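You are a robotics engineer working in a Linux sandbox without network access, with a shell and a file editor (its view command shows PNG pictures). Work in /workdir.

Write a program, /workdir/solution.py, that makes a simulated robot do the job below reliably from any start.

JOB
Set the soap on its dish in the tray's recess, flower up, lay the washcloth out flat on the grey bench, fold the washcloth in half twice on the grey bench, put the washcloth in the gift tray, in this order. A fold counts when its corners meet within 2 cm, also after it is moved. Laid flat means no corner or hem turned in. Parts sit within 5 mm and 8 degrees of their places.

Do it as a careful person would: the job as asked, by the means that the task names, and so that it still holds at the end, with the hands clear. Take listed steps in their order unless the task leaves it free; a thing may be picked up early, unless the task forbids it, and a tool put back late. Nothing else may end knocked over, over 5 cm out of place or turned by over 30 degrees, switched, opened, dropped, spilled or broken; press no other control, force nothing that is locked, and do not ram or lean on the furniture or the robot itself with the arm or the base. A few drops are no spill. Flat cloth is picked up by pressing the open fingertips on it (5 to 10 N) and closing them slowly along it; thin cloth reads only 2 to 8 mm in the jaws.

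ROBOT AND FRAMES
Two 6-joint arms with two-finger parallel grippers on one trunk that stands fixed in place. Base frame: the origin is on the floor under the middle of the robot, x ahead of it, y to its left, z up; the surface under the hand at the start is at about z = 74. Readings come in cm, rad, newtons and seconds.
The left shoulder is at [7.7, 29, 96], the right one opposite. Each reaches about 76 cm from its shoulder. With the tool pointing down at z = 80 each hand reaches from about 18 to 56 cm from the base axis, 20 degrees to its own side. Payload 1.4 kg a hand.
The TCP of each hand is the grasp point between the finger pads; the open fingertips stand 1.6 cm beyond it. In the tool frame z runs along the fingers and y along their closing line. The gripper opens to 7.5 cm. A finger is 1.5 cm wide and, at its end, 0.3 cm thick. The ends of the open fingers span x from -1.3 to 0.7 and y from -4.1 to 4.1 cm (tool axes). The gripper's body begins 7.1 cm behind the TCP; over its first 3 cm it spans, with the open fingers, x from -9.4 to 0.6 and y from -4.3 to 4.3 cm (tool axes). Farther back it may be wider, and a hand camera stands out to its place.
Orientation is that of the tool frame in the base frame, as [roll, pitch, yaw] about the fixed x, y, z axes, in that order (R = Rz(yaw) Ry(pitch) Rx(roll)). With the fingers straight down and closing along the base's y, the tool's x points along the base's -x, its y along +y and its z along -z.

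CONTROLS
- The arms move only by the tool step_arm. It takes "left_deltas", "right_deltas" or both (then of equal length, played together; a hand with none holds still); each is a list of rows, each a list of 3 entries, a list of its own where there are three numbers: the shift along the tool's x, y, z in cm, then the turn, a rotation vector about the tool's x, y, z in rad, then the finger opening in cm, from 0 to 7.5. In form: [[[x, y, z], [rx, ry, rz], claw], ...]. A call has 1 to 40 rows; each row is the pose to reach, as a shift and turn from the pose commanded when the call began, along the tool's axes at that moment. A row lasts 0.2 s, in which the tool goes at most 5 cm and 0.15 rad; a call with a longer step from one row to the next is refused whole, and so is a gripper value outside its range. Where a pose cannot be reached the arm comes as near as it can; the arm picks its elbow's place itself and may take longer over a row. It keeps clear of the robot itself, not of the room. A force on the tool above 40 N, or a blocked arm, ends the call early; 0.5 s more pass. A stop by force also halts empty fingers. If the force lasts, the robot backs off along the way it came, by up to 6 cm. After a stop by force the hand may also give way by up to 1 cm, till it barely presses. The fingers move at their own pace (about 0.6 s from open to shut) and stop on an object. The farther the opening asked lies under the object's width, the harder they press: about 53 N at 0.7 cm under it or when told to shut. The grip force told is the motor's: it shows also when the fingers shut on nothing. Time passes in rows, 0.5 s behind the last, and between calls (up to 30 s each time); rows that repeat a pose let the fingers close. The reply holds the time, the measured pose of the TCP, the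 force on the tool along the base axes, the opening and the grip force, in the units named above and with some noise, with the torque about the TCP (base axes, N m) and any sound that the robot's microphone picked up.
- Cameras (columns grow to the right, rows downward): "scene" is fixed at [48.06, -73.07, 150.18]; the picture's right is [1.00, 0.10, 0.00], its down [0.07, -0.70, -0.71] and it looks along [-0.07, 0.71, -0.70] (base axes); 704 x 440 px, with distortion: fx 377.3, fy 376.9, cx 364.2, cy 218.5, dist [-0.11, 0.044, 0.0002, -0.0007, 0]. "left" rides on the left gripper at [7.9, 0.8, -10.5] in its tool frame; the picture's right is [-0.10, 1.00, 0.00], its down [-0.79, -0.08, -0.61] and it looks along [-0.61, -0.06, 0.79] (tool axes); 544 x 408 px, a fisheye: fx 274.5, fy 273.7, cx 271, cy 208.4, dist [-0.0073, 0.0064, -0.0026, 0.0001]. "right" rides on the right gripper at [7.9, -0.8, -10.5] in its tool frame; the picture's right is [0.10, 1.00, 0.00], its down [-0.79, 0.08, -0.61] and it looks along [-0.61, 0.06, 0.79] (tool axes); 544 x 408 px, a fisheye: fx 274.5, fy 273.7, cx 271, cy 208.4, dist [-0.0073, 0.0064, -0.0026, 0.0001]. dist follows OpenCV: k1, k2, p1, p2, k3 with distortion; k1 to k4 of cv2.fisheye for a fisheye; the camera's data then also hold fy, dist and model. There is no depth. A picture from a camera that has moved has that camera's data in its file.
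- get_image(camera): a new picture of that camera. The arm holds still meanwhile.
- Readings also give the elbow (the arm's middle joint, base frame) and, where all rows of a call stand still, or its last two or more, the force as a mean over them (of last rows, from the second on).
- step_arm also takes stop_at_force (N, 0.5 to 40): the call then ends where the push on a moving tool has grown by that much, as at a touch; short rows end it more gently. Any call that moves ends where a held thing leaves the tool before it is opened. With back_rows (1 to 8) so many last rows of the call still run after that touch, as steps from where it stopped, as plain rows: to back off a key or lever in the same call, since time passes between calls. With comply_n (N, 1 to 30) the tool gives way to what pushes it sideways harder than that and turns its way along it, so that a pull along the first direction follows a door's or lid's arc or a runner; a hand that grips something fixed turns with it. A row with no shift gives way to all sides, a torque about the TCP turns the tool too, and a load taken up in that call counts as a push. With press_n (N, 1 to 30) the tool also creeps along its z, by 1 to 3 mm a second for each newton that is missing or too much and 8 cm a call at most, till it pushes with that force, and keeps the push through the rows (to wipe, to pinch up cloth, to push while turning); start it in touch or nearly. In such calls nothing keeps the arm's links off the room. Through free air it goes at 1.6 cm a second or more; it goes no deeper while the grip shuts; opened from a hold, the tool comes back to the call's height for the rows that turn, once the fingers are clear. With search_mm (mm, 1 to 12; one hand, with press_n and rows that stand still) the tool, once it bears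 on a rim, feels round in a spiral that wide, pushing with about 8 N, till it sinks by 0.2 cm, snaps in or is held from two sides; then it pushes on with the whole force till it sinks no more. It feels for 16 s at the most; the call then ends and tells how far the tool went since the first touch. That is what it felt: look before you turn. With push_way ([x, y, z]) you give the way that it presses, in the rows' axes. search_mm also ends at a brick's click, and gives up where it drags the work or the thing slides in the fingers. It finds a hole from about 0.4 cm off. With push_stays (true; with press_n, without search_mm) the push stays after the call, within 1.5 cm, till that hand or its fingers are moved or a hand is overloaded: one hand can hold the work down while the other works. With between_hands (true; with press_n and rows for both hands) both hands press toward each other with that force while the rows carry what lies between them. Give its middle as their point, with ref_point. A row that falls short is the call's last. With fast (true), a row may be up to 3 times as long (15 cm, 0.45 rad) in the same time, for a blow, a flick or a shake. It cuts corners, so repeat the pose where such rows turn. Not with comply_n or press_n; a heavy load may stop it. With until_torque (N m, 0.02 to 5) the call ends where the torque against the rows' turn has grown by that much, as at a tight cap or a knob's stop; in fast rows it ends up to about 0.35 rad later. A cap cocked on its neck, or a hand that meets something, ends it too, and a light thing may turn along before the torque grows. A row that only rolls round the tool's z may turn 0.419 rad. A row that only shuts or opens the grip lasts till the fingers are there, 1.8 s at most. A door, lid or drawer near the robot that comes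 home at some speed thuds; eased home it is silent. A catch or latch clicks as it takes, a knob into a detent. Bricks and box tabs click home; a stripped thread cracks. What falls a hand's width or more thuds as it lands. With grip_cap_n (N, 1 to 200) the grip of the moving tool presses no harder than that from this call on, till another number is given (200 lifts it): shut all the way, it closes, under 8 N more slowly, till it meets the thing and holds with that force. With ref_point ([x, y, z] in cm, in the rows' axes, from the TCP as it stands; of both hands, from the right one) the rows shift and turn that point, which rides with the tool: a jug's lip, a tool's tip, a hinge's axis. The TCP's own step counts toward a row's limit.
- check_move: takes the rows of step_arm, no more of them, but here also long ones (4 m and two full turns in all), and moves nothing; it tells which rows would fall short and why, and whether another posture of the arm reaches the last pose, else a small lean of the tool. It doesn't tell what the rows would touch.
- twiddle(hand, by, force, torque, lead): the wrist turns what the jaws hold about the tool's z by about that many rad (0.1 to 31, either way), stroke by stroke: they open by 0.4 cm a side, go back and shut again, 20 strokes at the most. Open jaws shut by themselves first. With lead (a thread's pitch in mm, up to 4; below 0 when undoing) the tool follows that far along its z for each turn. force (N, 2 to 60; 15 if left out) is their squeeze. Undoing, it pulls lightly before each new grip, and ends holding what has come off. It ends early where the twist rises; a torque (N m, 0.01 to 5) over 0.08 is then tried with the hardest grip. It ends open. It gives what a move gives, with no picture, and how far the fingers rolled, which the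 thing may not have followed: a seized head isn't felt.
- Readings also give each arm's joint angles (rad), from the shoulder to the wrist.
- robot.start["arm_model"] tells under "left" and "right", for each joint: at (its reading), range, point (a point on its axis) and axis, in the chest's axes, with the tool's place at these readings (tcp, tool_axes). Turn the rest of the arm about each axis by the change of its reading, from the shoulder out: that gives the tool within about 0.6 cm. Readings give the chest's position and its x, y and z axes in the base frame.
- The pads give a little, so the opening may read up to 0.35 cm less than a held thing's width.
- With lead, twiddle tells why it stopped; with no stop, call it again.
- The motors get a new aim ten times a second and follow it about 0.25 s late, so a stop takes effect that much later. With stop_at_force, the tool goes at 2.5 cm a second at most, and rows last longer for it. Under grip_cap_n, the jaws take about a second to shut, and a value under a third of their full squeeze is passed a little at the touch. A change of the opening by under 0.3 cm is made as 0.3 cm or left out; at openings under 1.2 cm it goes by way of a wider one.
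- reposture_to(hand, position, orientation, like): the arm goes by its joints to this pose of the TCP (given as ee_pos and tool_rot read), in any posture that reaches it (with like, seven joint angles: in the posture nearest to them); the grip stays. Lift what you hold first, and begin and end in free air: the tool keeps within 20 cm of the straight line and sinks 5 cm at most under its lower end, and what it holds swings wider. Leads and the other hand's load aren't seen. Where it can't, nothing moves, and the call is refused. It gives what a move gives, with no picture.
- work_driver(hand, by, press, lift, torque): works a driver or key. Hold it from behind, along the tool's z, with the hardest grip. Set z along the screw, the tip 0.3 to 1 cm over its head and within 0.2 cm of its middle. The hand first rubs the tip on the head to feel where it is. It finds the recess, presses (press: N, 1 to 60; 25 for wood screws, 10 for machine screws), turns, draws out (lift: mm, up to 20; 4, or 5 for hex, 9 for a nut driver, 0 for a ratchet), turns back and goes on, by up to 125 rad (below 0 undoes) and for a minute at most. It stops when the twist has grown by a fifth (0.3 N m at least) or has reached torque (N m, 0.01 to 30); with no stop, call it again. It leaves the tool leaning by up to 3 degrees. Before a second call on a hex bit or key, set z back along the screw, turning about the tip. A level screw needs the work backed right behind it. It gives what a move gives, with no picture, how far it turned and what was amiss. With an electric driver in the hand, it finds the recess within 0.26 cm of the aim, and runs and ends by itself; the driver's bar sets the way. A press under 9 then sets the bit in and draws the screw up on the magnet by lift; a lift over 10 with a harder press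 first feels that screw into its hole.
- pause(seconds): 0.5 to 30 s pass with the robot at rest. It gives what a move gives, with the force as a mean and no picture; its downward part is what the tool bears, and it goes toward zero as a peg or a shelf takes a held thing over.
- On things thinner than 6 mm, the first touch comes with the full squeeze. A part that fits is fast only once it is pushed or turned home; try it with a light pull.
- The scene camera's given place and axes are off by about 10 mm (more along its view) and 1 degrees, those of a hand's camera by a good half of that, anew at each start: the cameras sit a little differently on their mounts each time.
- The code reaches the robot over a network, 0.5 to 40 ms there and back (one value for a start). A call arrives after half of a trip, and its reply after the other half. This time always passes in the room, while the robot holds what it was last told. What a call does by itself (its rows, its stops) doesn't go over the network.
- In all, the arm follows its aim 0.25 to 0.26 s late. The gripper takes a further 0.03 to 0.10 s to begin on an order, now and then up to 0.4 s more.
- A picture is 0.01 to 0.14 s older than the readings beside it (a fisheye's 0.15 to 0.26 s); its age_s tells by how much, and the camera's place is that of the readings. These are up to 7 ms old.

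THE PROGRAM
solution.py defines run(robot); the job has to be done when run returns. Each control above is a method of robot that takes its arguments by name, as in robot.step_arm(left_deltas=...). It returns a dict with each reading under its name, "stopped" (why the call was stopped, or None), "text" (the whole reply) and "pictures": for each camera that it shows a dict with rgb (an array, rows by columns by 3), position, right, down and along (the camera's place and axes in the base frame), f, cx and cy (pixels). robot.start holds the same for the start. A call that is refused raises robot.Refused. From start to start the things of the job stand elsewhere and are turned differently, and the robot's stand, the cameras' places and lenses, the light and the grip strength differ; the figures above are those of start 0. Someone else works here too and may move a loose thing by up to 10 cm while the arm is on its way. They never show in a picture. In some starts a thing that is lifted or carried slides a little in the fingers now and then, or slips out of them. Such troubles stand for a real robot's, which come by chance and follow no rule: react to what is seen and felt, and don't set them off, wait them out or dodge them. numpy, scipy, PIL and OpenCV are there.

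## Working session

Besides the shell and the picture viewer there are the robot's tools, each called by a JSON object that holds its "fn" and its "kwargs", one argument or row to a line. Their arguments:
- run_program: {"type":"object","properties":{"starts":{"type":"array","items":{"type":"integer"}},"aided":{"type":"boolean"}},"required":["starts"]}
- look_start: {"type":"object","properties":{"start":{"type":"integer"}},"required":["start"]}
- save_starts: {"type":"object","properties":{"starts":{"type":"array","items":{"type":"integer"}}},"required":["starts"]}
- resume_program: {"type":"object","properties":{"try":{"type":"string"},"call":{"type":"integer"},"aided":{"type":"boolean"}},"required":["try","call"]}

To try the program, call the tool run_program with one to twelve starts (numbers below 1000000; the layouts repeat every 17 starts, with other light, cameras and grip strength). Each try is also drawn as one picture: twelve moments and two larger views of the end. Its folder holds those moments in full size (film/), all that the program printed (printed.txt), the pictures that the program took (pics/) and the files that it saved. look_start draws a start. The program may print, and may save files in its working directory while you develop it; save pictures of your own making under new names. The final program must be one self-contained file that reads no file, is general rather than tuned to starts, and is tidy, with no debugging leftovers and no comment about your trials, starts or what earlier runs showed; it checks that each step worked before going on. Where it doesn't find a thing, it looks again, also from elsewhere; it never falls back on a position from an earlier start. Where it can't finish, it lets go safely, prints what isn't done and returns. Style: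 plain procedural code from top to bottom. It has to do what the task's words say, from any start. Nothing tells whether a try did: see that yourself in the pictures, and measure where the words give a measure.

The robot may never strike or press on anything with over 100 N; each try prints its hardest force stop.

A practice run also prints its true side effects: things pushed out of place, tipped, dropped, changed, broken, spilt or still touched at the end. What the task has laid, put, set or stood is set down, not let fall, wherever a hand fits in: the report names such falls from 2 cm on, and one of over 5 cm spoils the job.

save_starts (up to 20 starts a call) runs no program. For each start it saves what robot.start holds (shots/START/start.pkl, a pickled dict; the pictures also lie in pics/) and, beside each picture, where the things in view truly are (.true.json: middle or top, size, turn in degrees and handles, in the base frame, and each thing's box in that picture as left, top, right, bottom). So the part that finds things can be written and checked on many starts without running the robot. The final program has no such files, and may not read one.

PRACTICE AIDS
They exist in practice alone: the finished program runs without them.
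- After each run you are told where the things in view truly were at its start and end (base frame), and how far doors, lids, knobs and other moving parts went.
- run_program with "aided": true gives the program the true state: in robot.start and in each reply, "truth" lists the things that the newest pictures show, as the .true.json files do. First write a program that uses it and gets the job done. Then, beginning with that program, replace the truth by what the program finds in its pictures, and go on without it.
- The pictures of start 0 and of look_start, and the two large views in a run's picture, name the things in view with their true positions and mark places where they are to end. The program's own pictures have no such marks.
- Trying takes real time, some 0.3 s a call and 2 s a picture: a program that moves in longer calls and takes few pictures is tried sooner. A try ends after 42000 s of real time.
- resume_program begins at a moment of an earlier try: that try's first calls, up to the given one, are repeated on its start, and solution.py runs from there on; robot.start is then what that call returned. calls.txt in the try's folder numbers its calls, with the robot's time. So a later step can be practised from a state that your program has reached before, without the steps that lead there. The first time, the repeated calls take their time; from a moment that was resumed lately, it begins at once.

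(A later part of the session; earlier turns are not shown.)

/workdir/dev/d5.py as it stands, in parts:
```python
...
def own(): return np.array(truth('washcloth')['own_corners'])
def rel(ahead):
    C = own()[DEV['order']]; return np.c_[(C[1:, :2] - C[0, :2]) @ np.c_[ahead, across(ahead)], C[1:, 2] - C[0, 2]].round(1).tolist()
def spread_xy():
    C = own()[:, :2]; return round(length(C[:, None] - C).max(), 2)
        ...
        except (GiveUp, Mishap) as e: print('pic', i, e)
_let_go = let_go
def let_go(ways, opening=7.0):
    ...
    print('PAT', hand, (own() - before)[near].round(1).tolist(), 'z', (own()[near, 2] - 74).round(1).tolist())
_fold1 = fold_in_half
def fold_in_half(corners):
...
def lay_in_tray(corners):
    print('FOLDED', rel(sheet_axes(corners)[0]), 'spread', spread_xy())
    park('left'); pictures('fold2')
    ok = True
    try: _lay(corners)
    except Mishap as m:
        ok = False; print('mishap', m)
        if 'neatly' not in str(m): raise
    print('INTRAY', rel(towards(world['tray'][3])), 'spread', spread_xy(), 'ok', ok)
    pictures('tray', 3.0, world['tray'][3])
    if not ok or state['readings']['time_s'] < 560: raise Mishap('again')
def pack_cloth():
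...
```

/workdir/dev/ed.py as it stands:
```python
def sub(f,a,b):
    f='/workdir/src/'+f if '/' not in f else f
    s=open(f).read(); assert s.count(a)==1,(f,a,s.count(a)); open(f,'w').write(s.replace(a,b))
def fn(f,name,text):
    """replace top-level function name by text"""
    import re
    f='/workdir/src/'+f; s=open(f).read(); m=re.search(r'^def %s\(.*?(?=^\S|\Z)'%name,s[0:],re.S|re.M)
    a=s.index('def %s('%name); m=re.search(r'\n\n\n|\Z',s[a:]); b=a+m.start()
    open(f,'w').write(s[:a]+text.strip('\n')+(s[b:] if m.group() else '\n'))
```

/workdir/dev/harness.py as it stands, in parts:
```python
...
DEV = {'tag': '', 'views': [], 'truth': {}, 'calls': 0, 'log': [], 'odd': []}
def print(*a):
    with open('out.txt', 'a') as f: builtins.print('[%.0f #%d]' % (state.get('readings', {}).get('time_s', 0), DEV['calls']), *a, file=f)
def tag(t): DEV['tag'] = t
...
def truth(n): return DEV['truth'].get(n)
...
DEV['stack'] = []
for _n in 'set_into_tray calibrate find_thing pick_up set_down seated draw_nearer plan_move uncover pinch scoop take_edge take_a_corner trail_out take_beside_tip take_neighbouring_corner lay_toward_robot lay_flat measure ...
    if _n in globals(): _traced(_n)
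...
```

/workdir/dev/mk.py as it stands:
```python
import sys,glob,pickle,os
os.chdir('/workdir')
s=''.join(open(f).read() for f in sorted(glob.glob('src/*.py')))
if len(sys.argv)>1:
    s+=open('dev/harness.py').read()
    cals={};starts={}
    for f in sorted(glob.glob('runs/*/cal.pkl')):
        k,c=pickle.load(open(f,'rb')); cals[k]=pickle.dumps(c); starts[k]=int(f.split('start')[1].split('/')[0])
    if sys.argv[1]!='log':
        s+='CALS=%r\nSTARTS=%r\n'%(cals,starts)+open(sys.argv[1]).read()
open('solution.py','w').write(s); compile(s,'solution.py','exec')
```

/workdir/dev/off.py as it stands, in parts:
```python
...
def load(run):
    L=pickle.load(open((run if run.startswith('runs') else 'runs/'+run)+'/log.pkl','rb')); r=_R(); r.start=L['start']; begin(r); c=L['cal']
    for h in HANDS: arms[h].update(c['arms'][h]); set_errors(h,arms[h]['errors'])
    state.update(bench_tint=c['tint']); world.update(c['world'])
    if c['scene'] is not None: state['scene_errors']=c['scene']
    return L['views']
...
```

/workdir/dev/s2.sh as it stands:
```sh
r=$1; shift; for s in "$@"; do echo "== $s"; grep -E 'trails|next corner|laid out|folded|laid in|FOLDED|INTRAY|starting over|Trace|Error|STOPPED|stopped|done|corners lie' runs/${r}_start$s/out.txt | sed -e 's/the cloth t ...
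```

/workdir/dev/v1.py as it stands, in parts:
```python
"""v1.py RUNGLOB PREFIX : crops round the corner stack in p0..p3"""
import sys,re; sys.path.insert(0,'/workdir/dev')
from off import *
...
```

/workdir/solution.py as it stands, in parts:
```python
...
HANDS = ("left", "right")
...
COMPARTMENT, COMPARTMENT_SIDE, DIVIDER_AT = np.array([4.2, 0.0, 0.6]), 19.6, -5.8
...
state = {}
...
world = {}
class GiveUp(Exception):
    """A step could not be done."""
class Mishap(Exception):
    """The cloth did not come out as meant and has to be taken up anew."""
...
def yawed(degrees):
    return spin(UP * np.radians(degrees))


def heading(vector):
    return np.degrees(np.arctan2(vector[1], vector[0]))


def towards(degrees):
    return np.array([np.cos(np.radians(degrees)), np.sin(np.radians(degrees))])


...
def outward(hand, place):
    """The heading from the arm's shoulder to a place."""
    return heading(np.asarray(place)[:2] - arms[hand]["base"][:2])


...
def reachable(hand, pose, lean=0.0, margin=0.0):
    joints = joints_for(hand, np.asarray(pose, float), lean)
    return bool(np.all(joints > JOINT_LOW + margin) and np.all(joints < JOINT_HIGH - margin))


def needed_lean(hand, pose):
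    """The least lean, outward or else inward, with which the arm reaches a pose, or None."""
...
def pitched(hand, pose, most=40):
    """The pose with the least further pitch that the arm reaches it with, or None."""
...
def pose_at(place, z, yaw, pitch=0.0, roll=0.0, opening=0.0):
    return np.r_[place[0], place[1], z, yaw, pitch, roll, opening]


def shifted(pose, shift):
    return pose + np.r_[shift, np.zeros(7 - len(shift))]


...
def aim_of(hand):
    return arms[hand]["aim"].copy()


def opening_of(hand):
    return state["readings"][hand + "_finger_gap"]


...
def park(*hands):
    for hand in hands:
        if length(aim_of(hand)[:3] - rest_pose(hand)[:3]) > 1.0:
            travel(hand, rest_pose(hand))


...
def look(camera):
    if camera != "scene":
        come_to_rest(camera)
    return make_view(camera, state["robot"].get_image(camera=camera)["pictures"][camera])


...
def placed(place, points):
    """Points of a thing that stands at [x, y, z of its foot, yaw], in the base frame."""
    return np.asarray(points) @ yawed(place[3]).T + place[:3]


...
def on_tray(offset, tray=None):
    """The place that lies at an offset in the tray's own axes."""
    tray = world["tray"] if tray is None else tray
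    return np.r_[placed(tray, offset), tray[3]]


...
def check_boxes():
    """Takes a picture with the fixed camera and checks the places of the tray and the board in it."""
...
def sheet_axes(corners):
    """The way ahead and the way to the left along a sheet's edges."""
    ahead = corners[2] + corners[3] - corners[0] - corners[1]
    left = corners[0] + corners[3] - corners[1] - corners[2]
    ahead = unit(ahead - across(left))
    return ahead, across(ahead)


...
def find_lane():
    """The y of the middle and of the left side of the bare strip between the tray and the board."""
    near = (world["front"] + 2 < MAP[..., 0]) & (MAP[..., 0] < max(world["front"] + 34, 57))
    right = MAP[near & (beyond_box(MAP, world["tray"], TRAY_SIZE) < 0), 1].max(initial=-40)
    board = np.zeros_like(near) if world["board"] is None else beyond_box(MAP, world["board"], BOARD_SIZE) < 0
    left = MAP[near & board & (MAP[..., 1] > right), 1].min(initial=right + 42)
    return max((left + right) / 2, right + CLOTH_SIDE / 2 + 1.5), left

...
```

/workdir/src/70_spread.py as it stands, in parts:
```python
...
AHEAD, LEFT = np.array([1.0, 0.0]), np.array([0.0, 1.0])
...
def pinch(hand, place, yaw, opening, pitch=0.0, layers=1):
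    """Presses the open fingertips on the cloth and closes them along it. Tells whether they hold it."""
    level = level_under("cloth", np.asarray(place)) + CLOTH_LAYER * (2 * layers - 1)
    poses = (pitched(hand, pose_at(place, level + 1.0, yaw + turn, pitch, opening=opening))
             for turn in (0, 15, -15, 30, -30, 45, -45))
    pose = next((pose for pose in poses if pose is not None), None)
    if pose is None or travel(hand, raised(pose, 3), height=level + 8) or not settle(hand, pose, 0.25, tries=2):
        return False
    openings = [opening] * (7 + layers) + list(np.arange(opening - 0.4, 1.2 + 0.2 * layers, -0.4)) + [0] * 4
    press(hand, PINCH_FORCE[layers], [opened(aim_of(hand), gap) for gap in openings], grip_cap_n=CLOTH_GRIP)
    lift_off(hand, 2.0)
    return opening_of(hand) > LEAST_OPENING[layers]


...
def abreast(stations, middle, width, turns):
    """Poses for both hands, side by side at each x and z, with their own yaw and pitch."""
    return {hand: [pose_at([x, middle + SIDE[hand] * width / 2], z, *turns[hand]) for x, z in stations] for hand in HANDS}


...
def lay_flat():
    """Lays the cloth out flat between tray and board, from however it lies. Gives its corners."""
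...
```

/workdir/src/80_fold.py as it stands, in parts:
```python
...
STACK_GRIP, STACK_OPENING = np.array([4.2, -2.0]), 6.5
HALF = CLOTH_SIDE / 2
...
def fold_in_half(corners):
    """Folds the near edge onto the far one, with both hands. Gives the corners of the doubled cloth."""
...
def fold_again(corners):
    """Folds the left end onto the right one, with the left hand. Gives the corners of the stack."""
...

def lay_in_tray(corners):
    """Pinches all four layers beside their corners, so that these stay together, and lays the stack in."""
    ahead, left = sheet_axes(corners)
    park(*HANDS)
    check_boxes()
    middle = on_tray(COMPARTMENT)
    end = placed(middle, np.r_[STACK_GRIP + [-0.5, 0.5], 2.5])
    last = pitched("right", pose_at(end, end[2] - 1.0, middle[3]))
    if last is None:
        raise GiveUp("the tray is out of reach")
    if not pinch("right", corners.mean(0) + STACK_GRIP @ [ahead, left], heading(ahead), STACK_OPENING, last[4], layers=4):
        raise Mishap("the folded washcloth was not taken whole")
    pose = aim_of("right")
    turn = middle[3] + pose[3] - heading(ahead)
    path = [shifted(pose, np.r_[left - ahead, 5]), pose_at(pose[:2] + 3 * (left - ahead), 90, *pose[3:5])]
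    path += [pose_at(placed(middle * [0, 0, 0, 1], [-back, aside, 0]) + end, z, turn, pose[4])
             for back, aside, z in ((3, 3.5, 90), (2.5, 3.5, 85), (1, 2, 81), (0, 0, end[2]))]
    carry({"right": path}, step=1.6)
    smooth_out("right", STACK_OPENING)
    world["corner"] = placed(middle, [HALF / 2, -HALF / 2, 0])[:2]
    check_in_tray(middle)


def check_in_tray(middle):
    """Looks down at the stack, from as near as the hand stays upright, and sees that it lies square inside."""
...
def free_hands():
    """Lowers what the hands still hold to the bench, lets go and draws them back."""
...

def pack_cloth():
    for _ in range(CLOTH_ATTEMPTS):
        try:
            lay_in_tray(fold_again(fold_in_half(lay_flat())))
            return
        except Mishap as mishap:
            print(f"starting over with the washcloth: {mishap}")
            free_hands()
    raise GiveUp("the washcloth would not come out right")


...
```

```bash
cd /workdir; cat > /tmp/e2.py <<'E'
import sys; sys.path.insert(0,'/workdir/dev')
from ed import *
G='80_fold.py'
fn(G,'lay_in_tray','''
def lay_in_tray(corners):
    """Pinches all four layers beside their corners, so that these stay together, and lays the stack in."""
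    ahead, left = sheet_axes(corners)
    park(*HANDS)
    end = on_tray(COMPARTMENT + np.r_[STACK_GRIP, 1.5])
    last = pitched("right", pose_at(end, *end[2:]), most=50)
    if last is None:
        raise GiveUp("the tray is out of reach")
    if not pinch("right", corners.mean(0) + STACK_GRIP @ [ahead, left], heading(ahead), STACK_OPENING, last[4], layers=4):
        raise Mishap("the folded washcloth was not taken whole")
    pose = aim_of("right")
    carry({"right": [shifted(pose, np.r_[left - ahead, 5]), pose_at(pose[:2] + 3 * (left - ahead), 90, *pose[3:5])]}, step=1.6)
    check_boxes()
    stations = [on_tray(COMPARTMENT + np.r_[STACK_GRIP, 0] + offset)
                for offset in ((-3.5, 4, 15.5), (-3, 4, 10.5), (-1.5, 2.5, 6.5), (-0.5, 0.5, 2.5))]
    carry({"right": [pose_at(place, place[2], place[3] + pose[3] - heading(ahead), pose[4]) for place in stations]}, step=1.6)
    smooth_out("right", STACK_OPENING)
    world["corner"] = on_tray(COMPARTMENT + [HALF / 2, -HALF / 2, 0])[:2]
    check_in_tray(on_tray(COMPARTMENT))
''')
sub('70_spread.py','''pitch, opening=opening))
             for turn''','''pitch, opening=opening), most=50)
             for turn''')
E
python3 /tmp/e2.py
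python3 - <<'E'
s=open('/workdir/dev/d5.py').read()
a=s.index('_let_go = let_go'); b=s.index('_fold1 = fold_in_half')
s=s[:a]+'''_smooth = smooth_out
def smooth_out(hand, opening):
    tag('over'); look('right'); print('OVER gap', opening_of(hand), 'pitch', aim_of(hand)[4].round(), rel(towards(world['tray'][3])))
    _smooth(hand, opening)
'''+s[b:]
s=s.replace('''    print('INTRAY', rel(towards(world['tray'][3])), 'spread', spread_xy(), 'ok', ok)''','''    m = on_tray(COMPARTMENT); print('INTRAY', rel(towards(m[3])), 'spread', spread_xy(), 'ok', ok, 'at', ((own()[:, :2].mean(0) - m[:2]) @ yawed(m[3])[:2, :2]).round(1), 'top', truth('washcloth')['top_z'])''')
s=s.replace("if not ok or state['readings']['time_s'] < 560: raise Mishap('again')","DEV['done'] = True; raise Mishap('again')")
a=s.index('def pack_cloth')
s=s[:a]+'''class Late(Exception): pass
_carry = carry
def carry(paths, step=3.0):
    if state['readings']['time_s'] > (760 if DEV.get('done') else 860) and 'lay_flat' in DEV['stack']: raise Late()
    _carry(paths, step)
def pack_cloth():
    while state['readings']['time_s'] < 700:
        try:
            corners = lay_flat()
            if DEV.get('done') and state['readings']['time_s'] > 600: return
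            lay_in_tray(fold_again(fold_in_half(corners)))
        except Late: return
        except Mishap as mishap:
            print(f"starting over with the washcloth: {mishap}")
            free_hands()
'''
open('/workdir/dev/d6.py','w').write(s)
E
sed -i 's/take_a_corner trail_out/take_a_corner take_lowest_corner check_in_tray trail_out/' dev/harness.py
python3 dev/mk.py dev/d6.py && python3 -m pyflakes solution.py | head; cat > /tmp/t1.py <<'E'
import sys; sys.path.insert(0,'/workdir/dev')
from off import *
for s in (0,2,6,7,8,11,12):
    V=load(f'017_start{s}'); middle=find_lane()[0]
    start = np.array([max(world["front"] + 15, 42), min(middle + 18, 19)])
    stations = [(start - way * LEFT, z) for way, z in ((14, 95), (0, 116), (4, 113), (40, 88), (44, 86))]
    print(s,[[needed_lean('right',pose_at(p,z,max(yaw,outward('right',p)-105))) for p,z in stations] for yaw in (75,-65,-10)])
    m,end=max(middle,-6),np.clip(world['front']+29,57,59)
    for yaw in (45,-55):
        P=abreast([(26, 102),(29, 99), (end - 6, 80), (end, 76.5)], m, 30.5, {"left": (0, 0), "right": (yaw + 5, 0)})
        print('   tri',{h:[needed_lean(h,p) for p in P[h]] for h in HANDS})
    e=on_tray(COMPARTMENT + np.r_[STACK_GRIP, 1.5]); print('   tray',pitched("right", pose_at(e, *e[2:]), most=50))
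    middle=on_tray(COMPARTMENT); print('   back',[b for b in np.arange(4.,16) if reachable('right',pose_at(placed(middle,[-b,0,0]),96,middle[3]),8.0)][:1])
E
python3 /tmp/t1.py | sed -E 's/([0-9]+\.[0-9])[0-9]+/\1/g'
```

```text
0 [[np.float64(28.9), np.float64(74.3), np.float64(64.5), 0.0, 0.0], [np.float64(17.5), np.float64(62.3), np.float64(52.5), 0.0, 0.0], [np.float64(27.5), np.float64(71.0), np.float64(61.5), np.float64(0.1), 0.0]]
   tri {'left': [0.0, 0.0, np.float64(3.2), np.float64(14.6)], 'right': [np.float64(7.5), np.float64(1.2), np.float64(8.7), np.float64(19.8)]}
   tri {'left': [0.0, 0.0, np.float64(3.2), np.float64(14.6)], 'right': [np.float64(6.7), 0.0, np.float64(3.9), np.float64(15.6)]}
   tray [ 64.3 -34.5  76.1   -7.0  30.     0.     0.  ]
   back [np.float64(14.0)]
2 [[np.float64(18.4), np.float64(66.7), np.float64(56.8), 0.0, 0.0], [np.float64(7.3), np.float64(54.3), np.float64(44.6), 0.0, 0.0], [np.float64(16.4), np.float64(62.5), np.float64(53.1), 0.0, 0.0]]
   tri {'left': [np.float64(5.7), 0.0, np.float64(6.2), np.float64(18.1)], 'right': [np.float64(6.8), np.float64(0.4), np.float64(3.2), np.float64(14.8)]}
   tri {'left': [np.float64(5.7), 0.0, np.float64(6.2), np.float64(18.1)], 'right': [np.float64(6.4), 0.0, 0.0, np.float64(11.0)]}
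   tray [ 47.1 -32.8   76.1    1.4   0.     0.     0.  ]
   back [np.float64(4.0)]
6 [[np.float64(12.0), np.float64(59.3), np.float64(50.1), 0.0, 0.0], [np.float64(3.7), np.float64(47.3), np.float64(38.5), 0.0, 0.0], [np.float64(13.2), np.float64(57.1), np.float64(48.9), 0.0, 0.0]]
   tri {'left': [np.float64(2.5), 0.0, np.float64(9.8), np.float64(20.6)], 'right': [np.float64(1.5), 0.0, np.float64(0.4), np.float64(12.1)]}
   tri {'left': [np.float64(2.5), 0.0, np.float64(9.8), np.float64(20.6)], 'right': [np.float64(2.1), 0.0, 0.0, 10.0]}
   tray [ 66.5 -41.1  76.1    7.3  34.     0.     0.  ]
   back [np.float64(14.0)]
7 [[np.float64(21.0), np.float64(69.0), np.float64(59.0), 0.0, 0.0], [np.float64(8.9), np.float64(56.5), np.float64(46.5), 0.0, 0.0], [np.float64(18.2), np.float64(64.3), np.float64(54.8), 0.0, 0.0]]
   tri {'left': [np.float64(3.1), 0.0, 0.0, np.float64(10.9)], 'right': [np.float64(6.8), np.float64(2.1), np.float64(10.3), np.float64(20.7)]}
   tri {'left': [np.float64(3.1), 0.0, 0.0, np.float64(10.9)], 'right': [np.float64(4.2), 0.0, np.float64(2.9), np.float64(14.3)]}
   tray [ 50.1 -25.1  76.1   -6.2   0.     0.     0.  ]
   back [np.float64(4.0)]
8 [[np.float64(6.0), np.float64(54.8), np.float64(45.4), 0.0, 0.0], [np.float64(0.9), np.float64(42.5), np.float64(33.2), 0.0, 0.0], [np.float64(6.2), np.float64(51.7), np.float64(43.1), 0.0, 0.0]]
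   tri {'left': [np.float64(0.6), 0.0, 5.0, np.float64(15.9)], 'right': [5.0, 0.0, 0.0, np.float64(10.9)]}
   tri {'left': [np.float64(0.6), 0.0, 5.0, np.float64(15.9)], 'right': [np.float64(5.1), 0.0, 0.0, np.float64(8.4)]}
   tray [ 62.2 -40.0  76.1   22.3  28.     0.     0.  ]
   back [np.float64(12.0)]
11 [[np.float64(1.0), np.float64(52.5), np.float64(42.9), 0.0, 0.0], [0.0, np.float64(39.5), np.float64(30.1), 0.0, 0.0], [np.float64(1.0), np.float64(49.0), np.float64(40.1), 0.0, 0.0]]
   tri {'left': [5.0, 0.0, np.float64(7.6), np.float64(18.7)], 'right': [np.float64(0.4), 0.0, 0.0, np.float64(6.7)]}
   tri {'left': [5.0, 0.0, np.float64(7.6), np.float64(18.7)], 'right': [np.float64(1.4), 0.0, 0.0, np.float64(3.7)]}
   tray [ 55.5 -41.2  76.1    7.2   8.     0.     0.  ]
   back [np.float64(4.0)]
12 [[np.float64(28.5), np.float64(75.1), 65.0, 0.0, 0.0], [np.float64(17.1), np.float64(63.4), np.float64(53.1), 0.0, 0.0], [np.float64(27.0), np.float64(71.7), np.float64(61.8), 0.0, 0.0]]
   tri {'left': [np.float64(8.1), np.float64(1.5), np.float64(9.2), np.float64(20.9)], 'right': [np.float64(5.1), 0.0, np.float64(8.5), np.float64(19.6)]}
   tri {'left': [np.float64(8.1), np.float64(1.5), np.float64(9.2), np.float64(20.9)], 'right': [np.float64(3.9), 0.0, np.float64(3.1), np.float64(14.8)]}
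   tray [ 61.0 -32.5  76.1   -5.2  20.     0.     0.  ]
   back [np.float64(9.0)]
python3.13: No module named pyflakes
```

```bash
cd /workdir; python3 dev/mk.py dev/d6.py && python3 - <<'E'
import ast,builtins
src=open('/workdir/solution.py').read(); t=ast.parse(src); g={}
exec(compile(src,'s','exec'),g)
import dis,types
def names(c):
    for i in dis.get_instructions(c):
        if i.opname=='LOAD_GLOBAL': yield i.argval
    for k in c.co_consts:
        if isinstance(k,types.CodeType): yield from names(k)
print({n for n in names(compile(src,'s','exec')) if n not in g and not hasattr(builtins,n)})
E
```

```text
{'exp'}
```

{"fn": "run_program", "kwargs": {
  "starts": [0,1,4,5,6,7,8,12,13,14,15,16],
  "aided": true
}}

```text
start 0: the program ran to its end; ended at 819 s after 469 calls; force stops 0; side effects: none; picture: runs/022_start0/film.png
truly, at the start (base frame, cm): wooden gift tray middle [55.9, -31.4, 75.7], turned 173.0 degrees; soap dish middle [54.0, 34.5, 76.1], turned -3.0 degrees; round soap middle [48.8, 8.3, 75.2], turned -11.0 degrees; washcloth middle [52.7, -4.7, 76.4], its own corners [[55.6, 1.1, 74.3], [46.8, -4.0, 74.3], [49.0, -19.6, 75.3], [58.9, 1.4, 74.3]], 31% lying open; grey bench top [73.5, -3.5, 74.0], turned -90.0 degrees; gift tray top [60.1, -31.9, 74.6], turned 173.0 degrees; dish board middle [53.7, 29.5, 74.4], turned -93.0 degrees
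truly, at the end (base frame, cm): wooden gift tray middle [55.9, -31.4, 75.7], turned 173.0 degrees; soap dish middle [45.9, -30.1, 78.0], turned -7.0 degrees; round soap middle [45.7, -30.1, 79.9], turned -10.0 degrees; washcloth middle [54.9, -0.9, 74.5], its own corners [[67.6, 13.5, 74.3], [66.7, -16.2, 74.3], [54.1, -13.7, 74.8], [52.9, 13.6, 75.8]], 74% lying open; grey bench top [73.5, -3.5, 74.0], turned -90.0 degrees; gift tray top [60.1, -31.9, 74.6], turned 173.0 degrees; dish board middle [53.7, 29.5, 74.4], turned -93.0 degrees

start 1: the program ran to its end; ended at 785 s after 440 calls; force stops 0; side effects: none; picture: runs/022_start1/film.png
truly, at the start (base frame, cm): wooden gift tray middle [48.1, -35.5, 75.7], turned -165.0 degrees; soap dish middle [41.1, 28.8, 76.1], turned 26.0 degrees; round soap middle [43.8, 6.3, 75.2], turned -45.0 degrees; washcloth middle [47.6, -9.8, 76.5], its own corners [[50.6, -3.9, 74.3], [41.8, -9.0, 74.3], [44.0, -25.2, 74.3], [53.5, -3.6, 74.3]], 31% lying open; grey bench top [68.5, -8.5, 74.0], turned -90.0 degrees; gift tray top [52.2, -34.4, 74.6], turned -165.0 degrees; dish board middle [43.3, 24.3, 74.4], turned -64.0 degrees
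truly, at the end (base frame, cm): wooden gift tray middle [48.1, -35.5, 75.7], turned -165.0 degrees; soap dish middle [38.2, -38.0, 78.0], turned 15.0 degrees; round soap middle [38.1, -38.3, 79.9], turned -44.0 degrees; washcloth middle [43.8, -5.9, 75.1], its own corners [[35.0, 7.3, 74.9], [43.0, 7.4, 74.3], [39.1, -20.8, 74.3], [41.5, -18.5, 79.2]], 44% lying open; grey bench top [68.5, -8.5, 74.0], turned -90.0 degrees; gift tray top [52.2, -34.5, 74.6], turned -165.0 degrees; dish board middle [43.2, 24.3, 74.4], turned -64.0 degrees

start 4: the program ran to its end; ended at 795 s after 445 calls; force stops 0; side effects: none; picture: runs/022_start4/film.png
truly, at the start (base frame, cm): wooden gift tray middle [47.8, -22.1, 75.7], turned 168.0 degrees; soap dish middle [34.8, 17.0, 75.2], turned 14.0 degrees; round soap middle [57.7, 13.0, 75.2], turned -32.0 degrees; washcloth middle [47.7, 5.2, 76.4], its own corners [[50.6, 11.1, 74.3], [41.8, 6.0, 74.3], [44.1, -10.1, 74.3], [53.6, 11.4, 74.3]], 31% lying open; grey bench top [68.5, 6.5, 74.0], turned -90.0 degrees; gift tray top [51.9, -23.0, 74.6], turned 168.0 degrees; dish board middle [49.6, 40.5, 74.4], turned -87.0 degrees
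truly, at the end (base frame, cm): wooden gift tray middle [47.8, -22.1, 75.7], turned 168.0 degrees; soap dish middle [37.9, -19.9, 78.0], turned 168.0 degrees; round soap middle [37.6, -19.8, 79.9], turned -37.0 degrees; washcloth middle [48.4, 9.9, 74.6], its own corners [[47.3, -2.3, 75.5], [60.4, -5.4, 74.7], [61.4, 24.3, 74.3], [47.1, 22.9, 75.2]], 76% lying open; grey bench top [68.5, 6.5, 74.0], turned -90.0 degrees; gift tray top [51.9, -23.0, 74.6], turned 168.0 degrees; dish board middle [49.6, 40.5, 74.4], turned -87.0 degrees

start 5: the program ran to its end; ended at 802 s after 452 calls; force stops 0; side effects: none; picture: runs/022_start5/film.png
truly, at the start (base frame, cm): wooden gift tray middle [47.5, -31.5, 75.7], turned 180.0 degrees; soap dish middle [33.9, 2.8, 75.2], turned -65.0 degrees; round soap middle [45.5, 14.5, 75.2], turned 127.0 degrees; washcloth middle [47.6, 0.2, 76.5], its own corners [[50.6, 6.0, 74.3], [41.8, 1.0, 74.3], [44.0, -15.2, 74.3], [53.5, 6.4, 74.3]], 31% lying open; grey bench top [68.5, 1.5, 74.0], turned -90.0 degrees; gift tray top [51.7, -31.5, 74.6], turned 180.0 degrees; dish board middle [43.2, 34.8, 74.4], turned -84.0 degrees
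truly, at the end (base frame, cm): wooden gift tray middle [47.5, -31.5, 75.7], turned 180.0 degrees; soap dish middle [37.3, -31.3, 78.0], turned 0.0 degrees; round soap middle [37.4, -31.4, 79.9], turned 125.0 degrees; washcloth middle [49.1, -0.1, 74.5], its own corners [[45.3, -14.9, 75.0], [62.8, -13.8, 75.1], [60.7, 14.3, 74.3], [46.9, 13.2, 75.1]], 77% lying open; grey bench top [68.5, 1.5, 74.0], turned -90.0 degrees; gift tray top [51.7, -31.5, 74.6], turned 180.0 degrees; dish board middle [43.2, 34.8, 74.4], turned -84.0 degrees

start 6: the program ran to its end; ended at 679 s after 379 calls; force stops 0; side effects: none; picture: runs/022_start6/film.png
truly, at the start (base frame, cm): wooden gift tray middle [57.9, -40.1, 75.7], turned -172.0 degrees; soap dish middle [40.2, 8.6, 75.2], turned -4.0 degrees; round soap middle [40.2, -2.3, 75.2], turned -119.0 degrees; washcloth middle [52.6, -14.8, 76.5], its own corners [[55.6, -9.0, 74.3], [46.8, -14.0, 74.3], [49.0, -30.2, 74.3], [58.5, -8.6, 74.3]], 31% lying open; grey bench top [73.5, -13.5, 74.0], turned -90.0 degrees; gift tray top [62.1, -39.6, 74.6], turned -172.0 degrees; dish board middle [55.6, 19.5, 74.4], turned -114.0 degrees
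truly, at the end (base frame, cm): wooden gift tray middle [57.9, -40.2, 75.7], turned -172.0 degrees; soap dish middle [47.8, -41.7, 78.0], turned -172.0 degrees; round soap middle [47.6, -41.5, 79.9], turned -115.0 degrees; washcloth middle [51.4, -11.6, 74.3], its own corners [[67.0, 2.5, 74.4], [64.9, -27.3, 74.3], [36.4, -25.4, 75.1], [37.3, 3.4, 74.3]], 99% lying open; grey bench top [73.5, -13.5, 74.0], turned -90.0 degrees; gift tray top [62.1, -39.6, 74.6], turned -172.0 degrees; dish board middle [55.6, 19.5, 74.4], turned -114.0 degrees

start 7: the program ran to its end; ended at 735 s after 417 calls; force stops 0; side effects: none; picture: runs/022_start7/film.png
truly, at the start (base frame, cm): wooden gift tray middle [42.2, -22.2, 75.7], turned 174.0 degrees; soap dish middle [26.8, 30.0, 75.2], turned 0.0 degrees; round soap middle [47.6, 16.7, 75.2], turned -77.0 degrees; washcloth middle [37.6, 5.2, 76.5], its own corners [[40.6, 11.1, 74.3], [31.8, 6.0, 74.3], [34.0, -10.2, 74.3], [43.5, 11.4, 74.3]], 31% lying open; grey bench top [58.5, 6.5, 74.0], turned -90.0 degrees; gift tray top [46.4, -22.6, 74.6], turned 174.0 degrees; dish board middle [40.7, 37.0, 74.4], turned -77.0 degrees
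truly, at the end (base frame, cm): wooden gift tray middle [42.2, -22.2, 75.7], turned 174.0 degrees; soap dish middle [32.1, -20.9, 78.0], turned -6.0 degrees; round soap middle [32.0, -20.9, 79.9], turned -75.0 degrees; washcloth middle [42.4, 7.7, 74.3], its own corners [[57.6, -6.5, 74.3], [56.3, 23.2, 75.0], [26.8, 21.8, 74.4], [28.2, -7.0, 74.3]], 100% lying open; grey bench top [58.5, 6.5, 74.0], turned -90.0 degrees; gift tray top [46.4, -22.6, 74.6], turned 174.0 degrees; dish board middle [40.7, 37.0, 74.4], turned -77.0 degrees

start 8: the program ran to its end; ended at 776 s after 441 calls; force stops 0; side effects: none; picture: runs/022_start8/film.png
truly, at the start (base frame, cm): wooden gift tray middle [53.7, -40.6, 75.7], turned -158.0 degrees; soap dish middle [63.4, -11.6, 75.2], turned -41.0 degrees; round soap middle [36.4, 17.1, 75.2], turned 96.0 degrees; washcloth middle [47.6, -14.8, 76.5], its own corners [[50.6, -9.0, 74.3], [41.8, -14.0, 74.3], [44.0, -30.2, 74.3], [53.5, -8.6, 74.3]], 31% lying open; grey bench top [68.5, -13.5, 74.0], turned -90.0 degrees; gift tray top [57.6, -39.1, 74.6], turned -158.0 degrees; dish board middle [50.9, 17.8, 74.4], turned -72.0 degrees
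truly, at the end (base frame, cm): wooden gift tray middle [53.7, -40.8, 75.7], turned -158.0 degrees; soap dish middle [44.4, -44.8, 78.0], turned -159.0 degrees; round soap middle [44.1, -44.6, 79.9], turned 93.0 degrees; washcloth middle [42.8, -4.4, 75.8], its own corners [[50.5, -0.3, 74.3], [47.8, 7.6, 74.3], [53.6, -6.4, 74.3], [40.3, -14.5, 74.3]], 35% lying open; grey bench top [68.5, -13.5, 74.0], turned -90.0 degrees; gift tray top [57.6, -39.2, 74.6], turned -158.0 degrees; dish board middle [50.9, 17.8, 74.4], turned -72.0 degrees

start 12: the program ran to its end; ended at 793 s after 448 calls; force stops 0; side effects: none; picture: runs/022_start12/film.png
truly, at the start (base frame, cm): wooden gift tray middle [52.8, -29.3, 75.7], turned 175.0 degrees; soap dish middle [41.0, 24.6, 75.2], turned 29.0 degrees; round soap middle [55.2, -9.3, 75.2], turned -111.0 degrees; washcloth middle [52.5, 0.2, 76.4], its own corners [[55.6, 6.0, 74.3], [46.8, 1.0, 74.3], [48.8, -15.3, 74.3], [61.9, 6.5, 74.4]], 32% lying open; grey bench top [73.5, 1.5, 74.0], turned -90.0 degrees; gift tray top [57.0, -29.7, 74.6], turned 175.0 degrees; dish board middle [55.6, 36.2, 74.4], turned -78.0 degrees
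truly, at the end (base frame, cm): wooden gift tray middle [52.0, -29.9, 75.7], turned 178.0 degrees; soap dish middle [41.8, -29.3, 78.0], turned 178.0 degrees; round soap middle [41.8, -29.3, 79.9], turned -118.0 degrees; washcloth middle [56.2, -28.9, 76.3], its own corners [[62.3, -35.4, 76.1], [61.8, -32.7, 74.9], [61.9, -36.1, 74.9], [62.1, -36.3, 75.4]], 24% lying open; grey bench top [73.5, 1.5, 74.0], turned -90.0 degrees; gift tray top [56.2, -30.1, 74.6], turned 178.0 degrees; dish board middle [55.6, 36.2, 74.4], turned -78.0 degrees

start 13: the program ran to its end; ended at 709 s after 426 calls; force stops 0; side effects: none; picture: runs/022_start13/film.png
truly, at the start (base frame, cm): wooden gift tray middle [47.0, -36.0, 75.7], turned -174.0 degrees; soap dish middle [45.1, 31.4, 76.1], turned -5.0 degrees; round soap middle [43.1, 7.5, 75.2], turned -98.0 degrees; washcloth middle [42.6, -9.8, 76.5], its own corners [[45.6, -3.9, 74.3], [36.8, -9.0, 74.3], [39.0, -25.2, 74.3], [48.5, -3.6, 74.3]], 31% lying open; grey bench top [63.5, -8.5, 74.0], turned -90.0 degrees; gift tray top [51.2, -35.5, 74.6], turned -174.0 degrees; dish board middle [44.7, 26.5, 74.4], turned -95.0 degrees
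truly, at the end (base frame, cm): wooden gift tray middle [47.0, -35.9, 75.7], turned -174.0 degrees; soap dish middle [37.0, -36.9, 78.0], turned -174.0 degrees; round soap middle [36.7, -37.2, 79.9], turned -97.0 degrees; washcloth middle [41.7, -3.8, 74.3], its own corners [[26.5, -18.1, 74.6], [27.3, 11.1, 74.4], [56.9, 10.6, 74.3], [55.1, -19.1, 74.3]], 99% lying open; grey bench top [63.5, -8.5, 74.0], turned -90.0 degrees; gift tray top [51.2, -35.5, 74.6], turned -174.0 degrees; dish board middle [44.7, 26.5, 74.4], turned -95.0 degrees

start 14: the program ran to its end; ended at 247 s after 134 calls; force stops 0; side effects: none; picture: runs/022_start14/film.png
truly, at the start (base frame, cm): wooden gift tray middle [50.7, -36.1, 75.7], turned -172.0 degrees; soap dish middle [63.9, 6.8, 75.2], turned -166.0 degrees; round soap middle [34.2, -3.4, 75.2], turned -62.0 degrees; washcloth middle [47.6, -9.8, 76.5], its own corners [[50.6, -3.9, 74.3], [41.8, -9.0, 74.3], [44.0, -25.2, 74.3], [53.5, -3.6, 74.3]], 31% lying open; grey bench top [68.5, -8.5, 74.0], turned -90.0 degrees; gift tray top [54.9, -35.5, 74.6], turned -172.0 degrees; dish board middle [47.6, 24.5, 74.4], turned -71.0 degrees
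truly, at the end (base frame, cm): wooden gift tray middle [50.7, -36.1, 75.7], turned -172.0 degrees; soap dish middle [48.8, 9.0, 76.8], turned 156.0 degrees; round soap middle [34.2, -3.4, 75.2], turned -62.0 degrees; washcloth middle [47.6, -9.8, 76.5], its own corners [[50.6, -3.9, 74.3], [41.8, -9.0, 74.3], [44.0, -25.2, 74.3], [53.5, -3.6, 74.3]], 31% lying open; grey bench top [68.5, -8.5, 74.0], turned -90.0 degrees; gift tray top [54.9, -35.5, 74.6], turned -172.0 degrees; dish board middle [47.6, 24.5, 74.4], turned -71.0 degrees

start 15: the program ran to its end; ended at 760 s after 423 calls; force stops 0; side effects: none; picture: runs/022_start15/film.png
truly, at the start (base frame, cm): wooden gift tray middle [47.9, -33.1, 75.7], turned 169.0 degrees; soap dish middle [47.6, 32.2, 76.1], turned -29.0 degrees; round soap middle [58.5, -4.0, 75.2], turned 144.0 degrees; washcloth middle [42.6, -4.8, 76.5], its own corners [[45.6, 1.1, 74.3], [36.8, -4.0, 74.3], [39.0, -20.2, 74.3], [48.5, 1.4, 74.3]], 31% lying open; grey bench top [63.5, -3.5, 74.0], turned -90.0 degrees; gift tray top [52.0, -33.9, 74.6], turned 169.0 degrees; dish board middle [45.2, 27.9, 74.4], turned -119.0 degrees
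truly, at the end (base frame, cm): wooden gift tray middle [47.9, -33.2, 75.7], turned 169.0 degrees; soap dish middle [38.0, -31.2, 78.0], turned -11.0 degrees; round soap middle [37.7, -31.3, 79.9], turned 145.0 degrees; washcloth middle [42.3, -2.1, 74.3], its own corners [[27.2, -16.8, 74.5], [27.6, 12.5, 74.3], [57.0, 12.8, 74.3], [56.8, -16.9, 74.3]], 100% lying open; grey bench top [63.5, -3.5, 74.0], turned -90.0 degrees; gift tray top [52.0, -33.9, 74.6], turned 169.0 degrees; dish board middle [45.2, 27.9, 74.4], turned -119.0 degrees

start 16: the program ran to its end; ended at 756 s after 441 calls; force stops 0; side effects: none; picture: runs/022_start16/film.png
truly, at the start (base frame, cm): wooden gift tray middle [49.0, -26.7, 75.7], turned -179.0 degrees; soap dish middle [28.9, 25.5, 75.2], turned 97.0 degrees; round soap middle [37.6, 16.2, 75.2], turned 106.0 degrees; washcloth middle [42.6, 0.2, 76.5], its own corners [[45.6, 6.1, 74.3], [36.8, 1.0, 74.3], [39.0, -15.2, 74.3], [48.5, 6.4, 74.3]], 31% lying open; grey bench top [63.5, 1.5, 74.0], turned -90.0 degrees; gift tray top [53.2, -26.6, 74.6], turned -179.0 degrees; dish board middle [44.6, 32.7, 74.4], turned -100.0 degrees
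truly, at the end (base frame, cm): wooden gift tray middle [49.1, -26.6, 75.7], turned -179.0 degrees; soap dish middle [38.9, -26.6, 78.0], turned 1.0 degrees; round soap middle [38.9, -26.7, 79.9], turned 104.0 degrees; washcloth middle [40.6, -1.4, 74.6], its own corners [[22.4, -11.0, 74.6], [37.8, 3.6, 75.8], [56.4, 12.8, 74.5], [50.1, -15.7, 74.3]], 72% lying open; grey bench top [63.5, 1.5, 74.0], turned -90.0 degrees; gift tray top [53.3, -26.5, 74.6], turned -179.0 degrees; dish board middle [44.6, 32.7, 74.4], turned -100.0 degrees
```

```bash
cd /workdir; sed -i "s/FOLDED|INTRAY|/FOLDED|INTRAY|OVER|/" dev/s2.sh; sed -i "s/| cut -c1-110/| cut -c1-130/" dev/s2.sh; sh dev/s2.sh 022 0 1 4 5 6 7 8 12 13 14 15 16
```

```text
== 0
[124] STOPPED set_into_tray stopped in row 5 (right hand): the held thing left the tool; the commanded pose is now the measured on|[146] STOPPED set_into_tray stopped in row 5 (right hand): the held thing left the tool; the commanded pose is now the measured on|[229] tr 37.1|[277] nc 93 degrees, 25.4 |[312] laid out  [29.6 29.7 29.3 29.8], st 0.6, bl 0.6|[367] laid out  [29.5 30.8 29.5 30.1], st 0.5, bl 0.6|[432] folded once  [14.9 30.6 14.7 30.7], st 0.9, bl 1.1|[495] folded twice  [16.5 15.3 15.4 15.6], st 0.6, bl 1.0|[495] FOLDED [[-0.5, -0.7, 0.6], [0.1, -0.4, 1.2], [-0.5, 0.3, 2.3]] spread 1.0|[551] OVER gap 1.34 pitch 33.0 [[-0.2, -0.3, 0.5], [0.3, -0.7, 1.0], [-0.2, 0.5, 1.8]]|[570] laid in  [17.5 15.9 13.9 13.8], st 0.8, bl 0.8|[570] INTRAY [[-0.4, -0.3, 0.5], [0.1, -0.8, 1.3], [-0.2, 0.3, 2.1]] spread 1.12 ok True at [ 6.3 -6.7] top 78.7|[585] XX: again|[642] tr 11.5|[705] tr 36.4|[730] nc 94 degrees, 26.9 |[771] laid out  [29.6 30.2 29.4 30. ], st 0.6, bl 0.6|[819] all done|
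== 1
[237] tr 34.8|[264] nc 95 degrees, 25.7 |[299] laid out  [30.  28.1 28.2 29.9], st 0.7, bl 0.5|[347] laid out  [30.1 29.7 29.4 30. ], st 0.4, bl 0.6|[406] folded once  [15.1 29.5 14.9 30.5], st 0.7, bl 0.9|[470] folded twice  [15.7 14.9 14.8 15.8], st 0.5, bl 0.7|[470] FOLDED [[0.7, -0.8, 0.6], [-0.1, -1.3, 1.6], [-0.7, 0.2, 2.3]] spread 1.7|[520] OVER gap 1.41 pitch 17.0 [[1.2, -0.6, 0.3], [0.7, -1.1, 0.9], [0.1, -0.0, 1.9]]|[533] laid in  [16.3 14.4 15.  13.9], st 0.5, bl 0.8|[533] INTRAY [[1.4, -0.7, 0.5], [0.5, -1.7, 1.3], [0.2, -0.4, 2.0]] spread 1.75 ok True at [ 6.  -6.2] top 78.2|[545] XX: again|[595] tr 16.7|[670] tr 32.1|[700] nc 91 degrees, 23.5 |[734] laid out  [29.9 24.6 24.3 30.1], st 1.4, bl 0.4|[785] all done|
== 4
[182] tr 37.5|[213] nc 95 degrees, 25.1 |[248] laid out  [29.7 27.8 28.3 29.9], st 0.9, bl 0.5|[296] laid out  [29.8 29.1 29.1 29.8], st 0.5, bl 0.4|[354] folded once  [14.7 30.1 15.1 29.6], st 1.0, bl 0.9|[416] folded twice  [16.7 15.2 15.4 15.2], st 0.6, bl 0.9|[416] FOLDED [[0.2, -0.2, 0.7], [0.2, 0.5, 1.5], [0.1, 1.4, 2.2]] spread 1.6|[466] OVER gap 1.21 pitch 21.0 [[2.1, 1.1, 0.4], [2.1, 2.5, 1.1], [1.8, 3.7, 1.9]]|[479] laid in  [16.4 14.4 13.8 13.9], st 1.3, bl 1.0|[479] INTRAY [[2.4, -0.1, 0.0], [2.9, 0.5, 0.7], [3.1, 1.6, 1.6]] spread 3.49 ok True at [ 5.7 -6. ] top 78.6|[494] XX: again|[538] tr 25.5|[609] tr 27.5|[676] tr 36.3|[720] nc 91 degrees, 26.7 |[754] laid out  [29.3 28.9 29.2 30. ], st 0.6, bl 0.6|[795] all done|
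== 5
[24] STOPPED set_into_tray stopped in row 9 (right hand): the held thing left the tool; the commanded pose is now the measured one|[174] tr 36.9|[199] nc 97 degrees, 26.2 |[234] laid out  [27.5 27.5 27.5 30.1], st 1.0, bl 0.5|[282] laid out  [29.8 28.3 28.1 30. ], st 0.8, bl 0.5|[338] folded once  [15.  30.  13.7 30.2], st 1.4, bl 2.0|[400] folded twice  [16.4 14.8 15.8 14.7], st 0.6, bl 0.9|[400] FOLDED [[-1.9, -0.5, 2.6], [1.1, 0.1, 1.8], [-0.3, 1.3, 3.4]] spread 3.1|[450] OVER gap 1.06 pitch 19.0 [[0.1, -3.7, 0.9], [2.4, -2.4, 0.1], [1.6, -1.8, 1.6]]|[468] laid in  [16.2 15.1 16.3 11.7], st 1.6, bl 2.2|[468] INTRAY [[1.0, -5.9, 0.8], [3.7, -4.8, 0.0], [3.2, -4.1, 1.0]] spread 6.06 ok True at [ 5.3 -3.6] top 78.9|[483] XX: again|[532] tr 13.3|[595] tr 35.1|[637] nc 135 degrees, 26.8 |[702] tr 31.5|[727] nc 92 degrees, 22.8 |[760] laid out  [30.  28.9 29.4 28.3], st 1.0, bl 0.4|[802] all done|
== 6
[135] tr 35.7|[160] nc 94 degrees, 26.1 |[194] laid out  [29.8 28.1 28.2 30. ], st 0.8, bl 0.4|[242] laid out  [29.6 29.4 29.1 30.2], st 0.4, bl 0.5|[300] folded once  [15.  29.9 14.9 30.6], st 0.9, bl 1.4|[364] folded twice  [16.  15.  14.9 15.5], st 0.6, bl 1.0|[364] FOLDED [[0.1, -0.5, 0.6], [0.1, 0.2, 1.2], [-0.7, 0.9, 2.1]] spread 1.57|[413] OVER gap 1.18 pitch 36.0 [[-0.1, -1.5, 0.2], [-0.4, -0.9, 0.9], [-1.2, -0.2, 1.6]]|[426] laid in  [17.7 13.5 16.4 10.3], st 2.0, bl 0.8|[426] mishap the folded washcloth does not lie neatly in the tray|[426] INTRAY [[-0.5, -4.9, -0.6], [-0.4, -4.1, 0.0], [-0.9, -3.7, 0.8]] spread 4.9 ok False at [ 7.8 -2.3] top 79.2|[441] XX: again|[495] tr 15.5|[560] tr 35.8|[589] nc 90 degrees, 24.3 |[624] laid out  [29.7 27.8 28.  29.8], st 0.7, bl 0.5|[671] laid out  [29.9 29.1 28.8 30.1], st 0.6, bl 0.5|[679] all done|
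== 7
[17] STOPPED  stopped in row 8 (left hand): the held thing left the tool; the commanded pose is now the measured one {}|[197] tr 37.5|[222] nc 100 degrees, 24.8 |[257] laid out  [29.2 29.  29.  30.3], st 0.7, bl 0.6|[304] laid out  [29.7 29.6 29.8 30.2], st 0.6, bl 0.5|[363] folded once  [14.8 30.1 14.7 30.9], st 0.5, bl 0.8|[424] folded twice  [15.9 15.2 15.6 15.9], st 0.4, bl 0.7|[424] FOLDED [[-0.4, -0.7, 0.6], [0.1, -0.6, 1.6], [-0.1, 1.0, 2.1]] spread 1.73|[473] OVER gap 1.61 pitch 19.0 [[0.4, -0.7, 0.4], [1.1, -0.5, 1.0], [0.4, 0.7, 2.1]]|[490] laid in  [16.3 15.  14.1 14.1], st 0.8, bl 1.1|[490] INTRAY [[0.3, -0.8, 0.6], [0.7, -1.0, 1.6], [0.7, 0.5, 1.9]] spread 1.5 ok True at [ 6.5 -7. ] top 78.3|[505] XX: again|[556] tr 18.1|[619] tr 32.3|[645] nc 94 degrees, 25.5 |[680] laid out  [29.9 29.2 29.5 30.1], st 0.7, bl 0.5|[728] laid out  [29.8 29.8 29.3 30.1], st 0.5, bl 0.5|[735] all done|
== 8
[193] tr 35.0|[219] nc 94 degrees, 25.7 |[230] STOPPED lay_flat>take_neighbouring_corner>take_edge stopped in row 3 (left hand): the arm was blocked (arm near the other ar|[235] STOPPED lay_flat>take_neighbouring_corner>take_edge stopped in row 3 (left hand): the arm was blocked (arm near the other ar|[236] XX: the left hand did not get hold of the washcloth's edge|[284] tr 32.2|[316] nc 92 degrees, 25.7 |[350] laid out  [28.9 29.3 31.8 18.2], st 0.8, bl 0.2|[405] laid out  [29.4 29.5 30.1 30.2], st 0.4, bl 0.3|[463] folded once  [14.2 29.9 14.9 30.6], st 0.7, bl 0.9|[525] folded twice  [15.7 15.  15.  15.7], st 0.5, bl 0.8|[525] FOLDED [[-0.8, -0.5, 0.4], [-0.4, -0.2, 1.2], [-0.9, 0.6, 1.7]] spread 1.14|[572] OVER gap 1.33 pitch 30.0 [[0.5, -1.4, 0.1], [1.6, -1.5, 0.7], [1.1, -0.5, 1.9]]|[590] laid in  [17.  14.1 13.  13.6], st 1.1, bl 0.6|[590] INTRAY [[0.9, -1.8, 0.0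], [2.4, -2.0, 0.2], [2.2, -1.2, 1.1]] spread 3.16 ok True at [ 5.4 -5.7] top 78.8|[603] XX: again|[655] tr 25.1|[719] tr 29.6|[776] all done|
== 12
[223] tr 33.1|[249] nc 94 degrees, 19.7 |[317] XX: the washcloth slipped from the fingers|[391] tr 23.9|[471] tr 34.4|[499] nc 93 degrees, 26.5 |[534] laid out  [29.6 29.2 29.8 30.3], st 0.6, bl 0.5|[580] laid out  [29.8 30.5 29.5 30.3], st 0.5, bl 0.6|[638] folded once  [15.2 30.8 15.1 30.9], st 0.5, bl 0.7|[700] folded twice  [16.5 15.2 15.6 15.5], st 0.5, bl 0.8|[700] FOLDED [[-0.4, -0.5, 0.5], [-0.1, -0.2, 1.2], [-0.3, 0.9, 1.8]] spread 1.4|[750] OVER gap 1.44 pitch 26.0 [[0.5, -0.8, 0.2], [0.6, -0.7, 1.0], [0.1, -0.2, 2.1]]|[768] laid in  [16.3 14.1 13.7 13.1], st 2.2, bl 0.5|[768] INTRAY [[0.3, -3.4, 0.0], [0.5, -3.6, 0.5], [0.6, -2.7, 1.2]] spread 3.61 ok True at [ 6.  -4.3] top 78.9|[782] XX: again|[793] all done|
== 13
[235] tr 37.4|[261] nc 95 degrees, 26.6 |[295] laid out  [29.6 29.1 29.3 30.3], st 0.7, bl 0.5|[343] laid out  [29.8 29.8 29.4 30.2], st 0.6, bl 0.4|[399] folded once  [15.1 30.1 14.6 30.8], st 0.7, bl 0.9|[466] folded twice  [16.4 15.2 16.7 15.2], st 0.6, bl 1.0|[466] FOLDED [[-0.8, -0.6, 0.7], [0.7, 0.1, 1.2], [0.6, 1.0, 2.2]] spread 2.13|[497] STOPPED lay_in_tray>pinch stopped in row 18 (right hand): the held thing left the tool; the commanded pose is now the measur|[516] OVER gap 1.18 pitch 23.0 [[-0.1, -3.5, 0.1], [1.6, -2.3, 0.7], [1.6, -1.2, 2.0]]|[529] laid in  [16.4 15.2 15.  13.6], st 1.1, bl 1.2|[529] INTRAY [[-0.5, -3.2, 0.4], [1.5, -2.4, 1.4], [2.2, -1.0, 2.3]] spread 3.47 ok True at [ 6.2 -6.2] top 78.8|[548] XX: again|[596] tr 36.1|[622] nc 91 degrees, 27.7 |[656] laid out  [29.7 28.4 26.2 30. ], st 3.0, bl 0.6|[703] laid out  [30.  29.3 29.1 30.1], st 0.4, bl 0.6|[709] all done|
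== 14
[237] stopped: the dish would not sit in its place|[247] not done: dish in the recess; soap on the dish; washcloth laid flat, folded twice and in the tray|
== 15
[150] tr 37.6|[175] nc 97 degrees, 26.2 |[210] laid out  [29.3 28.7 29.2 30.2], st 0.7, bl 0.4|[259] laid out  [29.5 29.6 29.6 30. ], st 0.6, bl 0.4|[316] folded once  [14.8 29.9 14.8 30.8], st 0.7, bl 1.1|[379] folded twice  [16.  15.2 15.4 15.8], st 0.5, bl 0.8|[379] FOLDED [[-0.7, -0.7, 0.7], [0.2, -0.3, 1.5], [-0.4, 0.9, 2.2]] spread 1.63|[429] OVER gap 1.56 pitch 21.0 [[0.6, -0.6, 0.3], [1.6, -0.4, 1.0], [0.9, 0.3, 2.2]]|[442] laid in  [16.1 15.5 16.5 11.5], st 1.3, bl 1.7|[442] mishap the folded washcloth does not lie neatly in the tray|[442] INTRAY [[1.1, -0.9, 0.1], [2.0, -2.0, 0.0], [1.6, -1.4, 2.1]] spread 2.8 ok False at [ 6.2 -4.8] top 79.5|[457] XX: again|[507] tr 23.7|[571] tr 29.0|[643] tr 35.5|[669] nc 92 degrees, 22.9 |[704] laid out  [29.8 29.3 29.  30.1], st 0.7, bl 0.5|[753] laid out  [29.3 29.7 29.6 29.9], st 0.5, bl 0.4|[760] all done|
== 16
[170] tr 36.0|[196] nc 95 degrees, 24.3 |[231] laid out  [29.9 28.9 28.7 29.9], st 0.7, bl 0.5|[278] laid out  [29.8 29.2 29.2 30.1], st 0.7, bl 0.5|[335] folded once  [14.5 30.  14.9 30.2], st 0.8, bl 0.9|[396] folded twice  [16.7 15.1 15.3 14.9], st 0.5, bl 0.9|[396] FOLDED [[0.5, -0.0, 0.7], [0.4, 0.4, 1.3], [0.1, 1.0, 2.3]] spread 1.08|[444] OVER gap 1.32 pitch 21.0 [[1.4, -1.6, 0.2], [1.3, -1.1, 1.0], [0.7, -0.2, 2.3]]|[458] laid in  [16.  15.1 14.1 12. ], st 2.0, bl 1.0|[458] INTRAY [[2.0, -5.0, 0.0], [1.5, -5.2, 0.5], [1.4, -5.0, 1.1]] spread 5.44 ok True at [ 6.2 -3.6] top 78.8|[473] XX: again|[519] tr 21.6|[579] tr 28.0|[649] tr 32.3|[675] nc 95 degrees, 26.8 |[708] laid out  [29.3 29.7 28.3 29.5], st 0.6, bl 0.8|[739] XX: the right hand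 did not get hold of the washcloth's edge|[756] all done|
```

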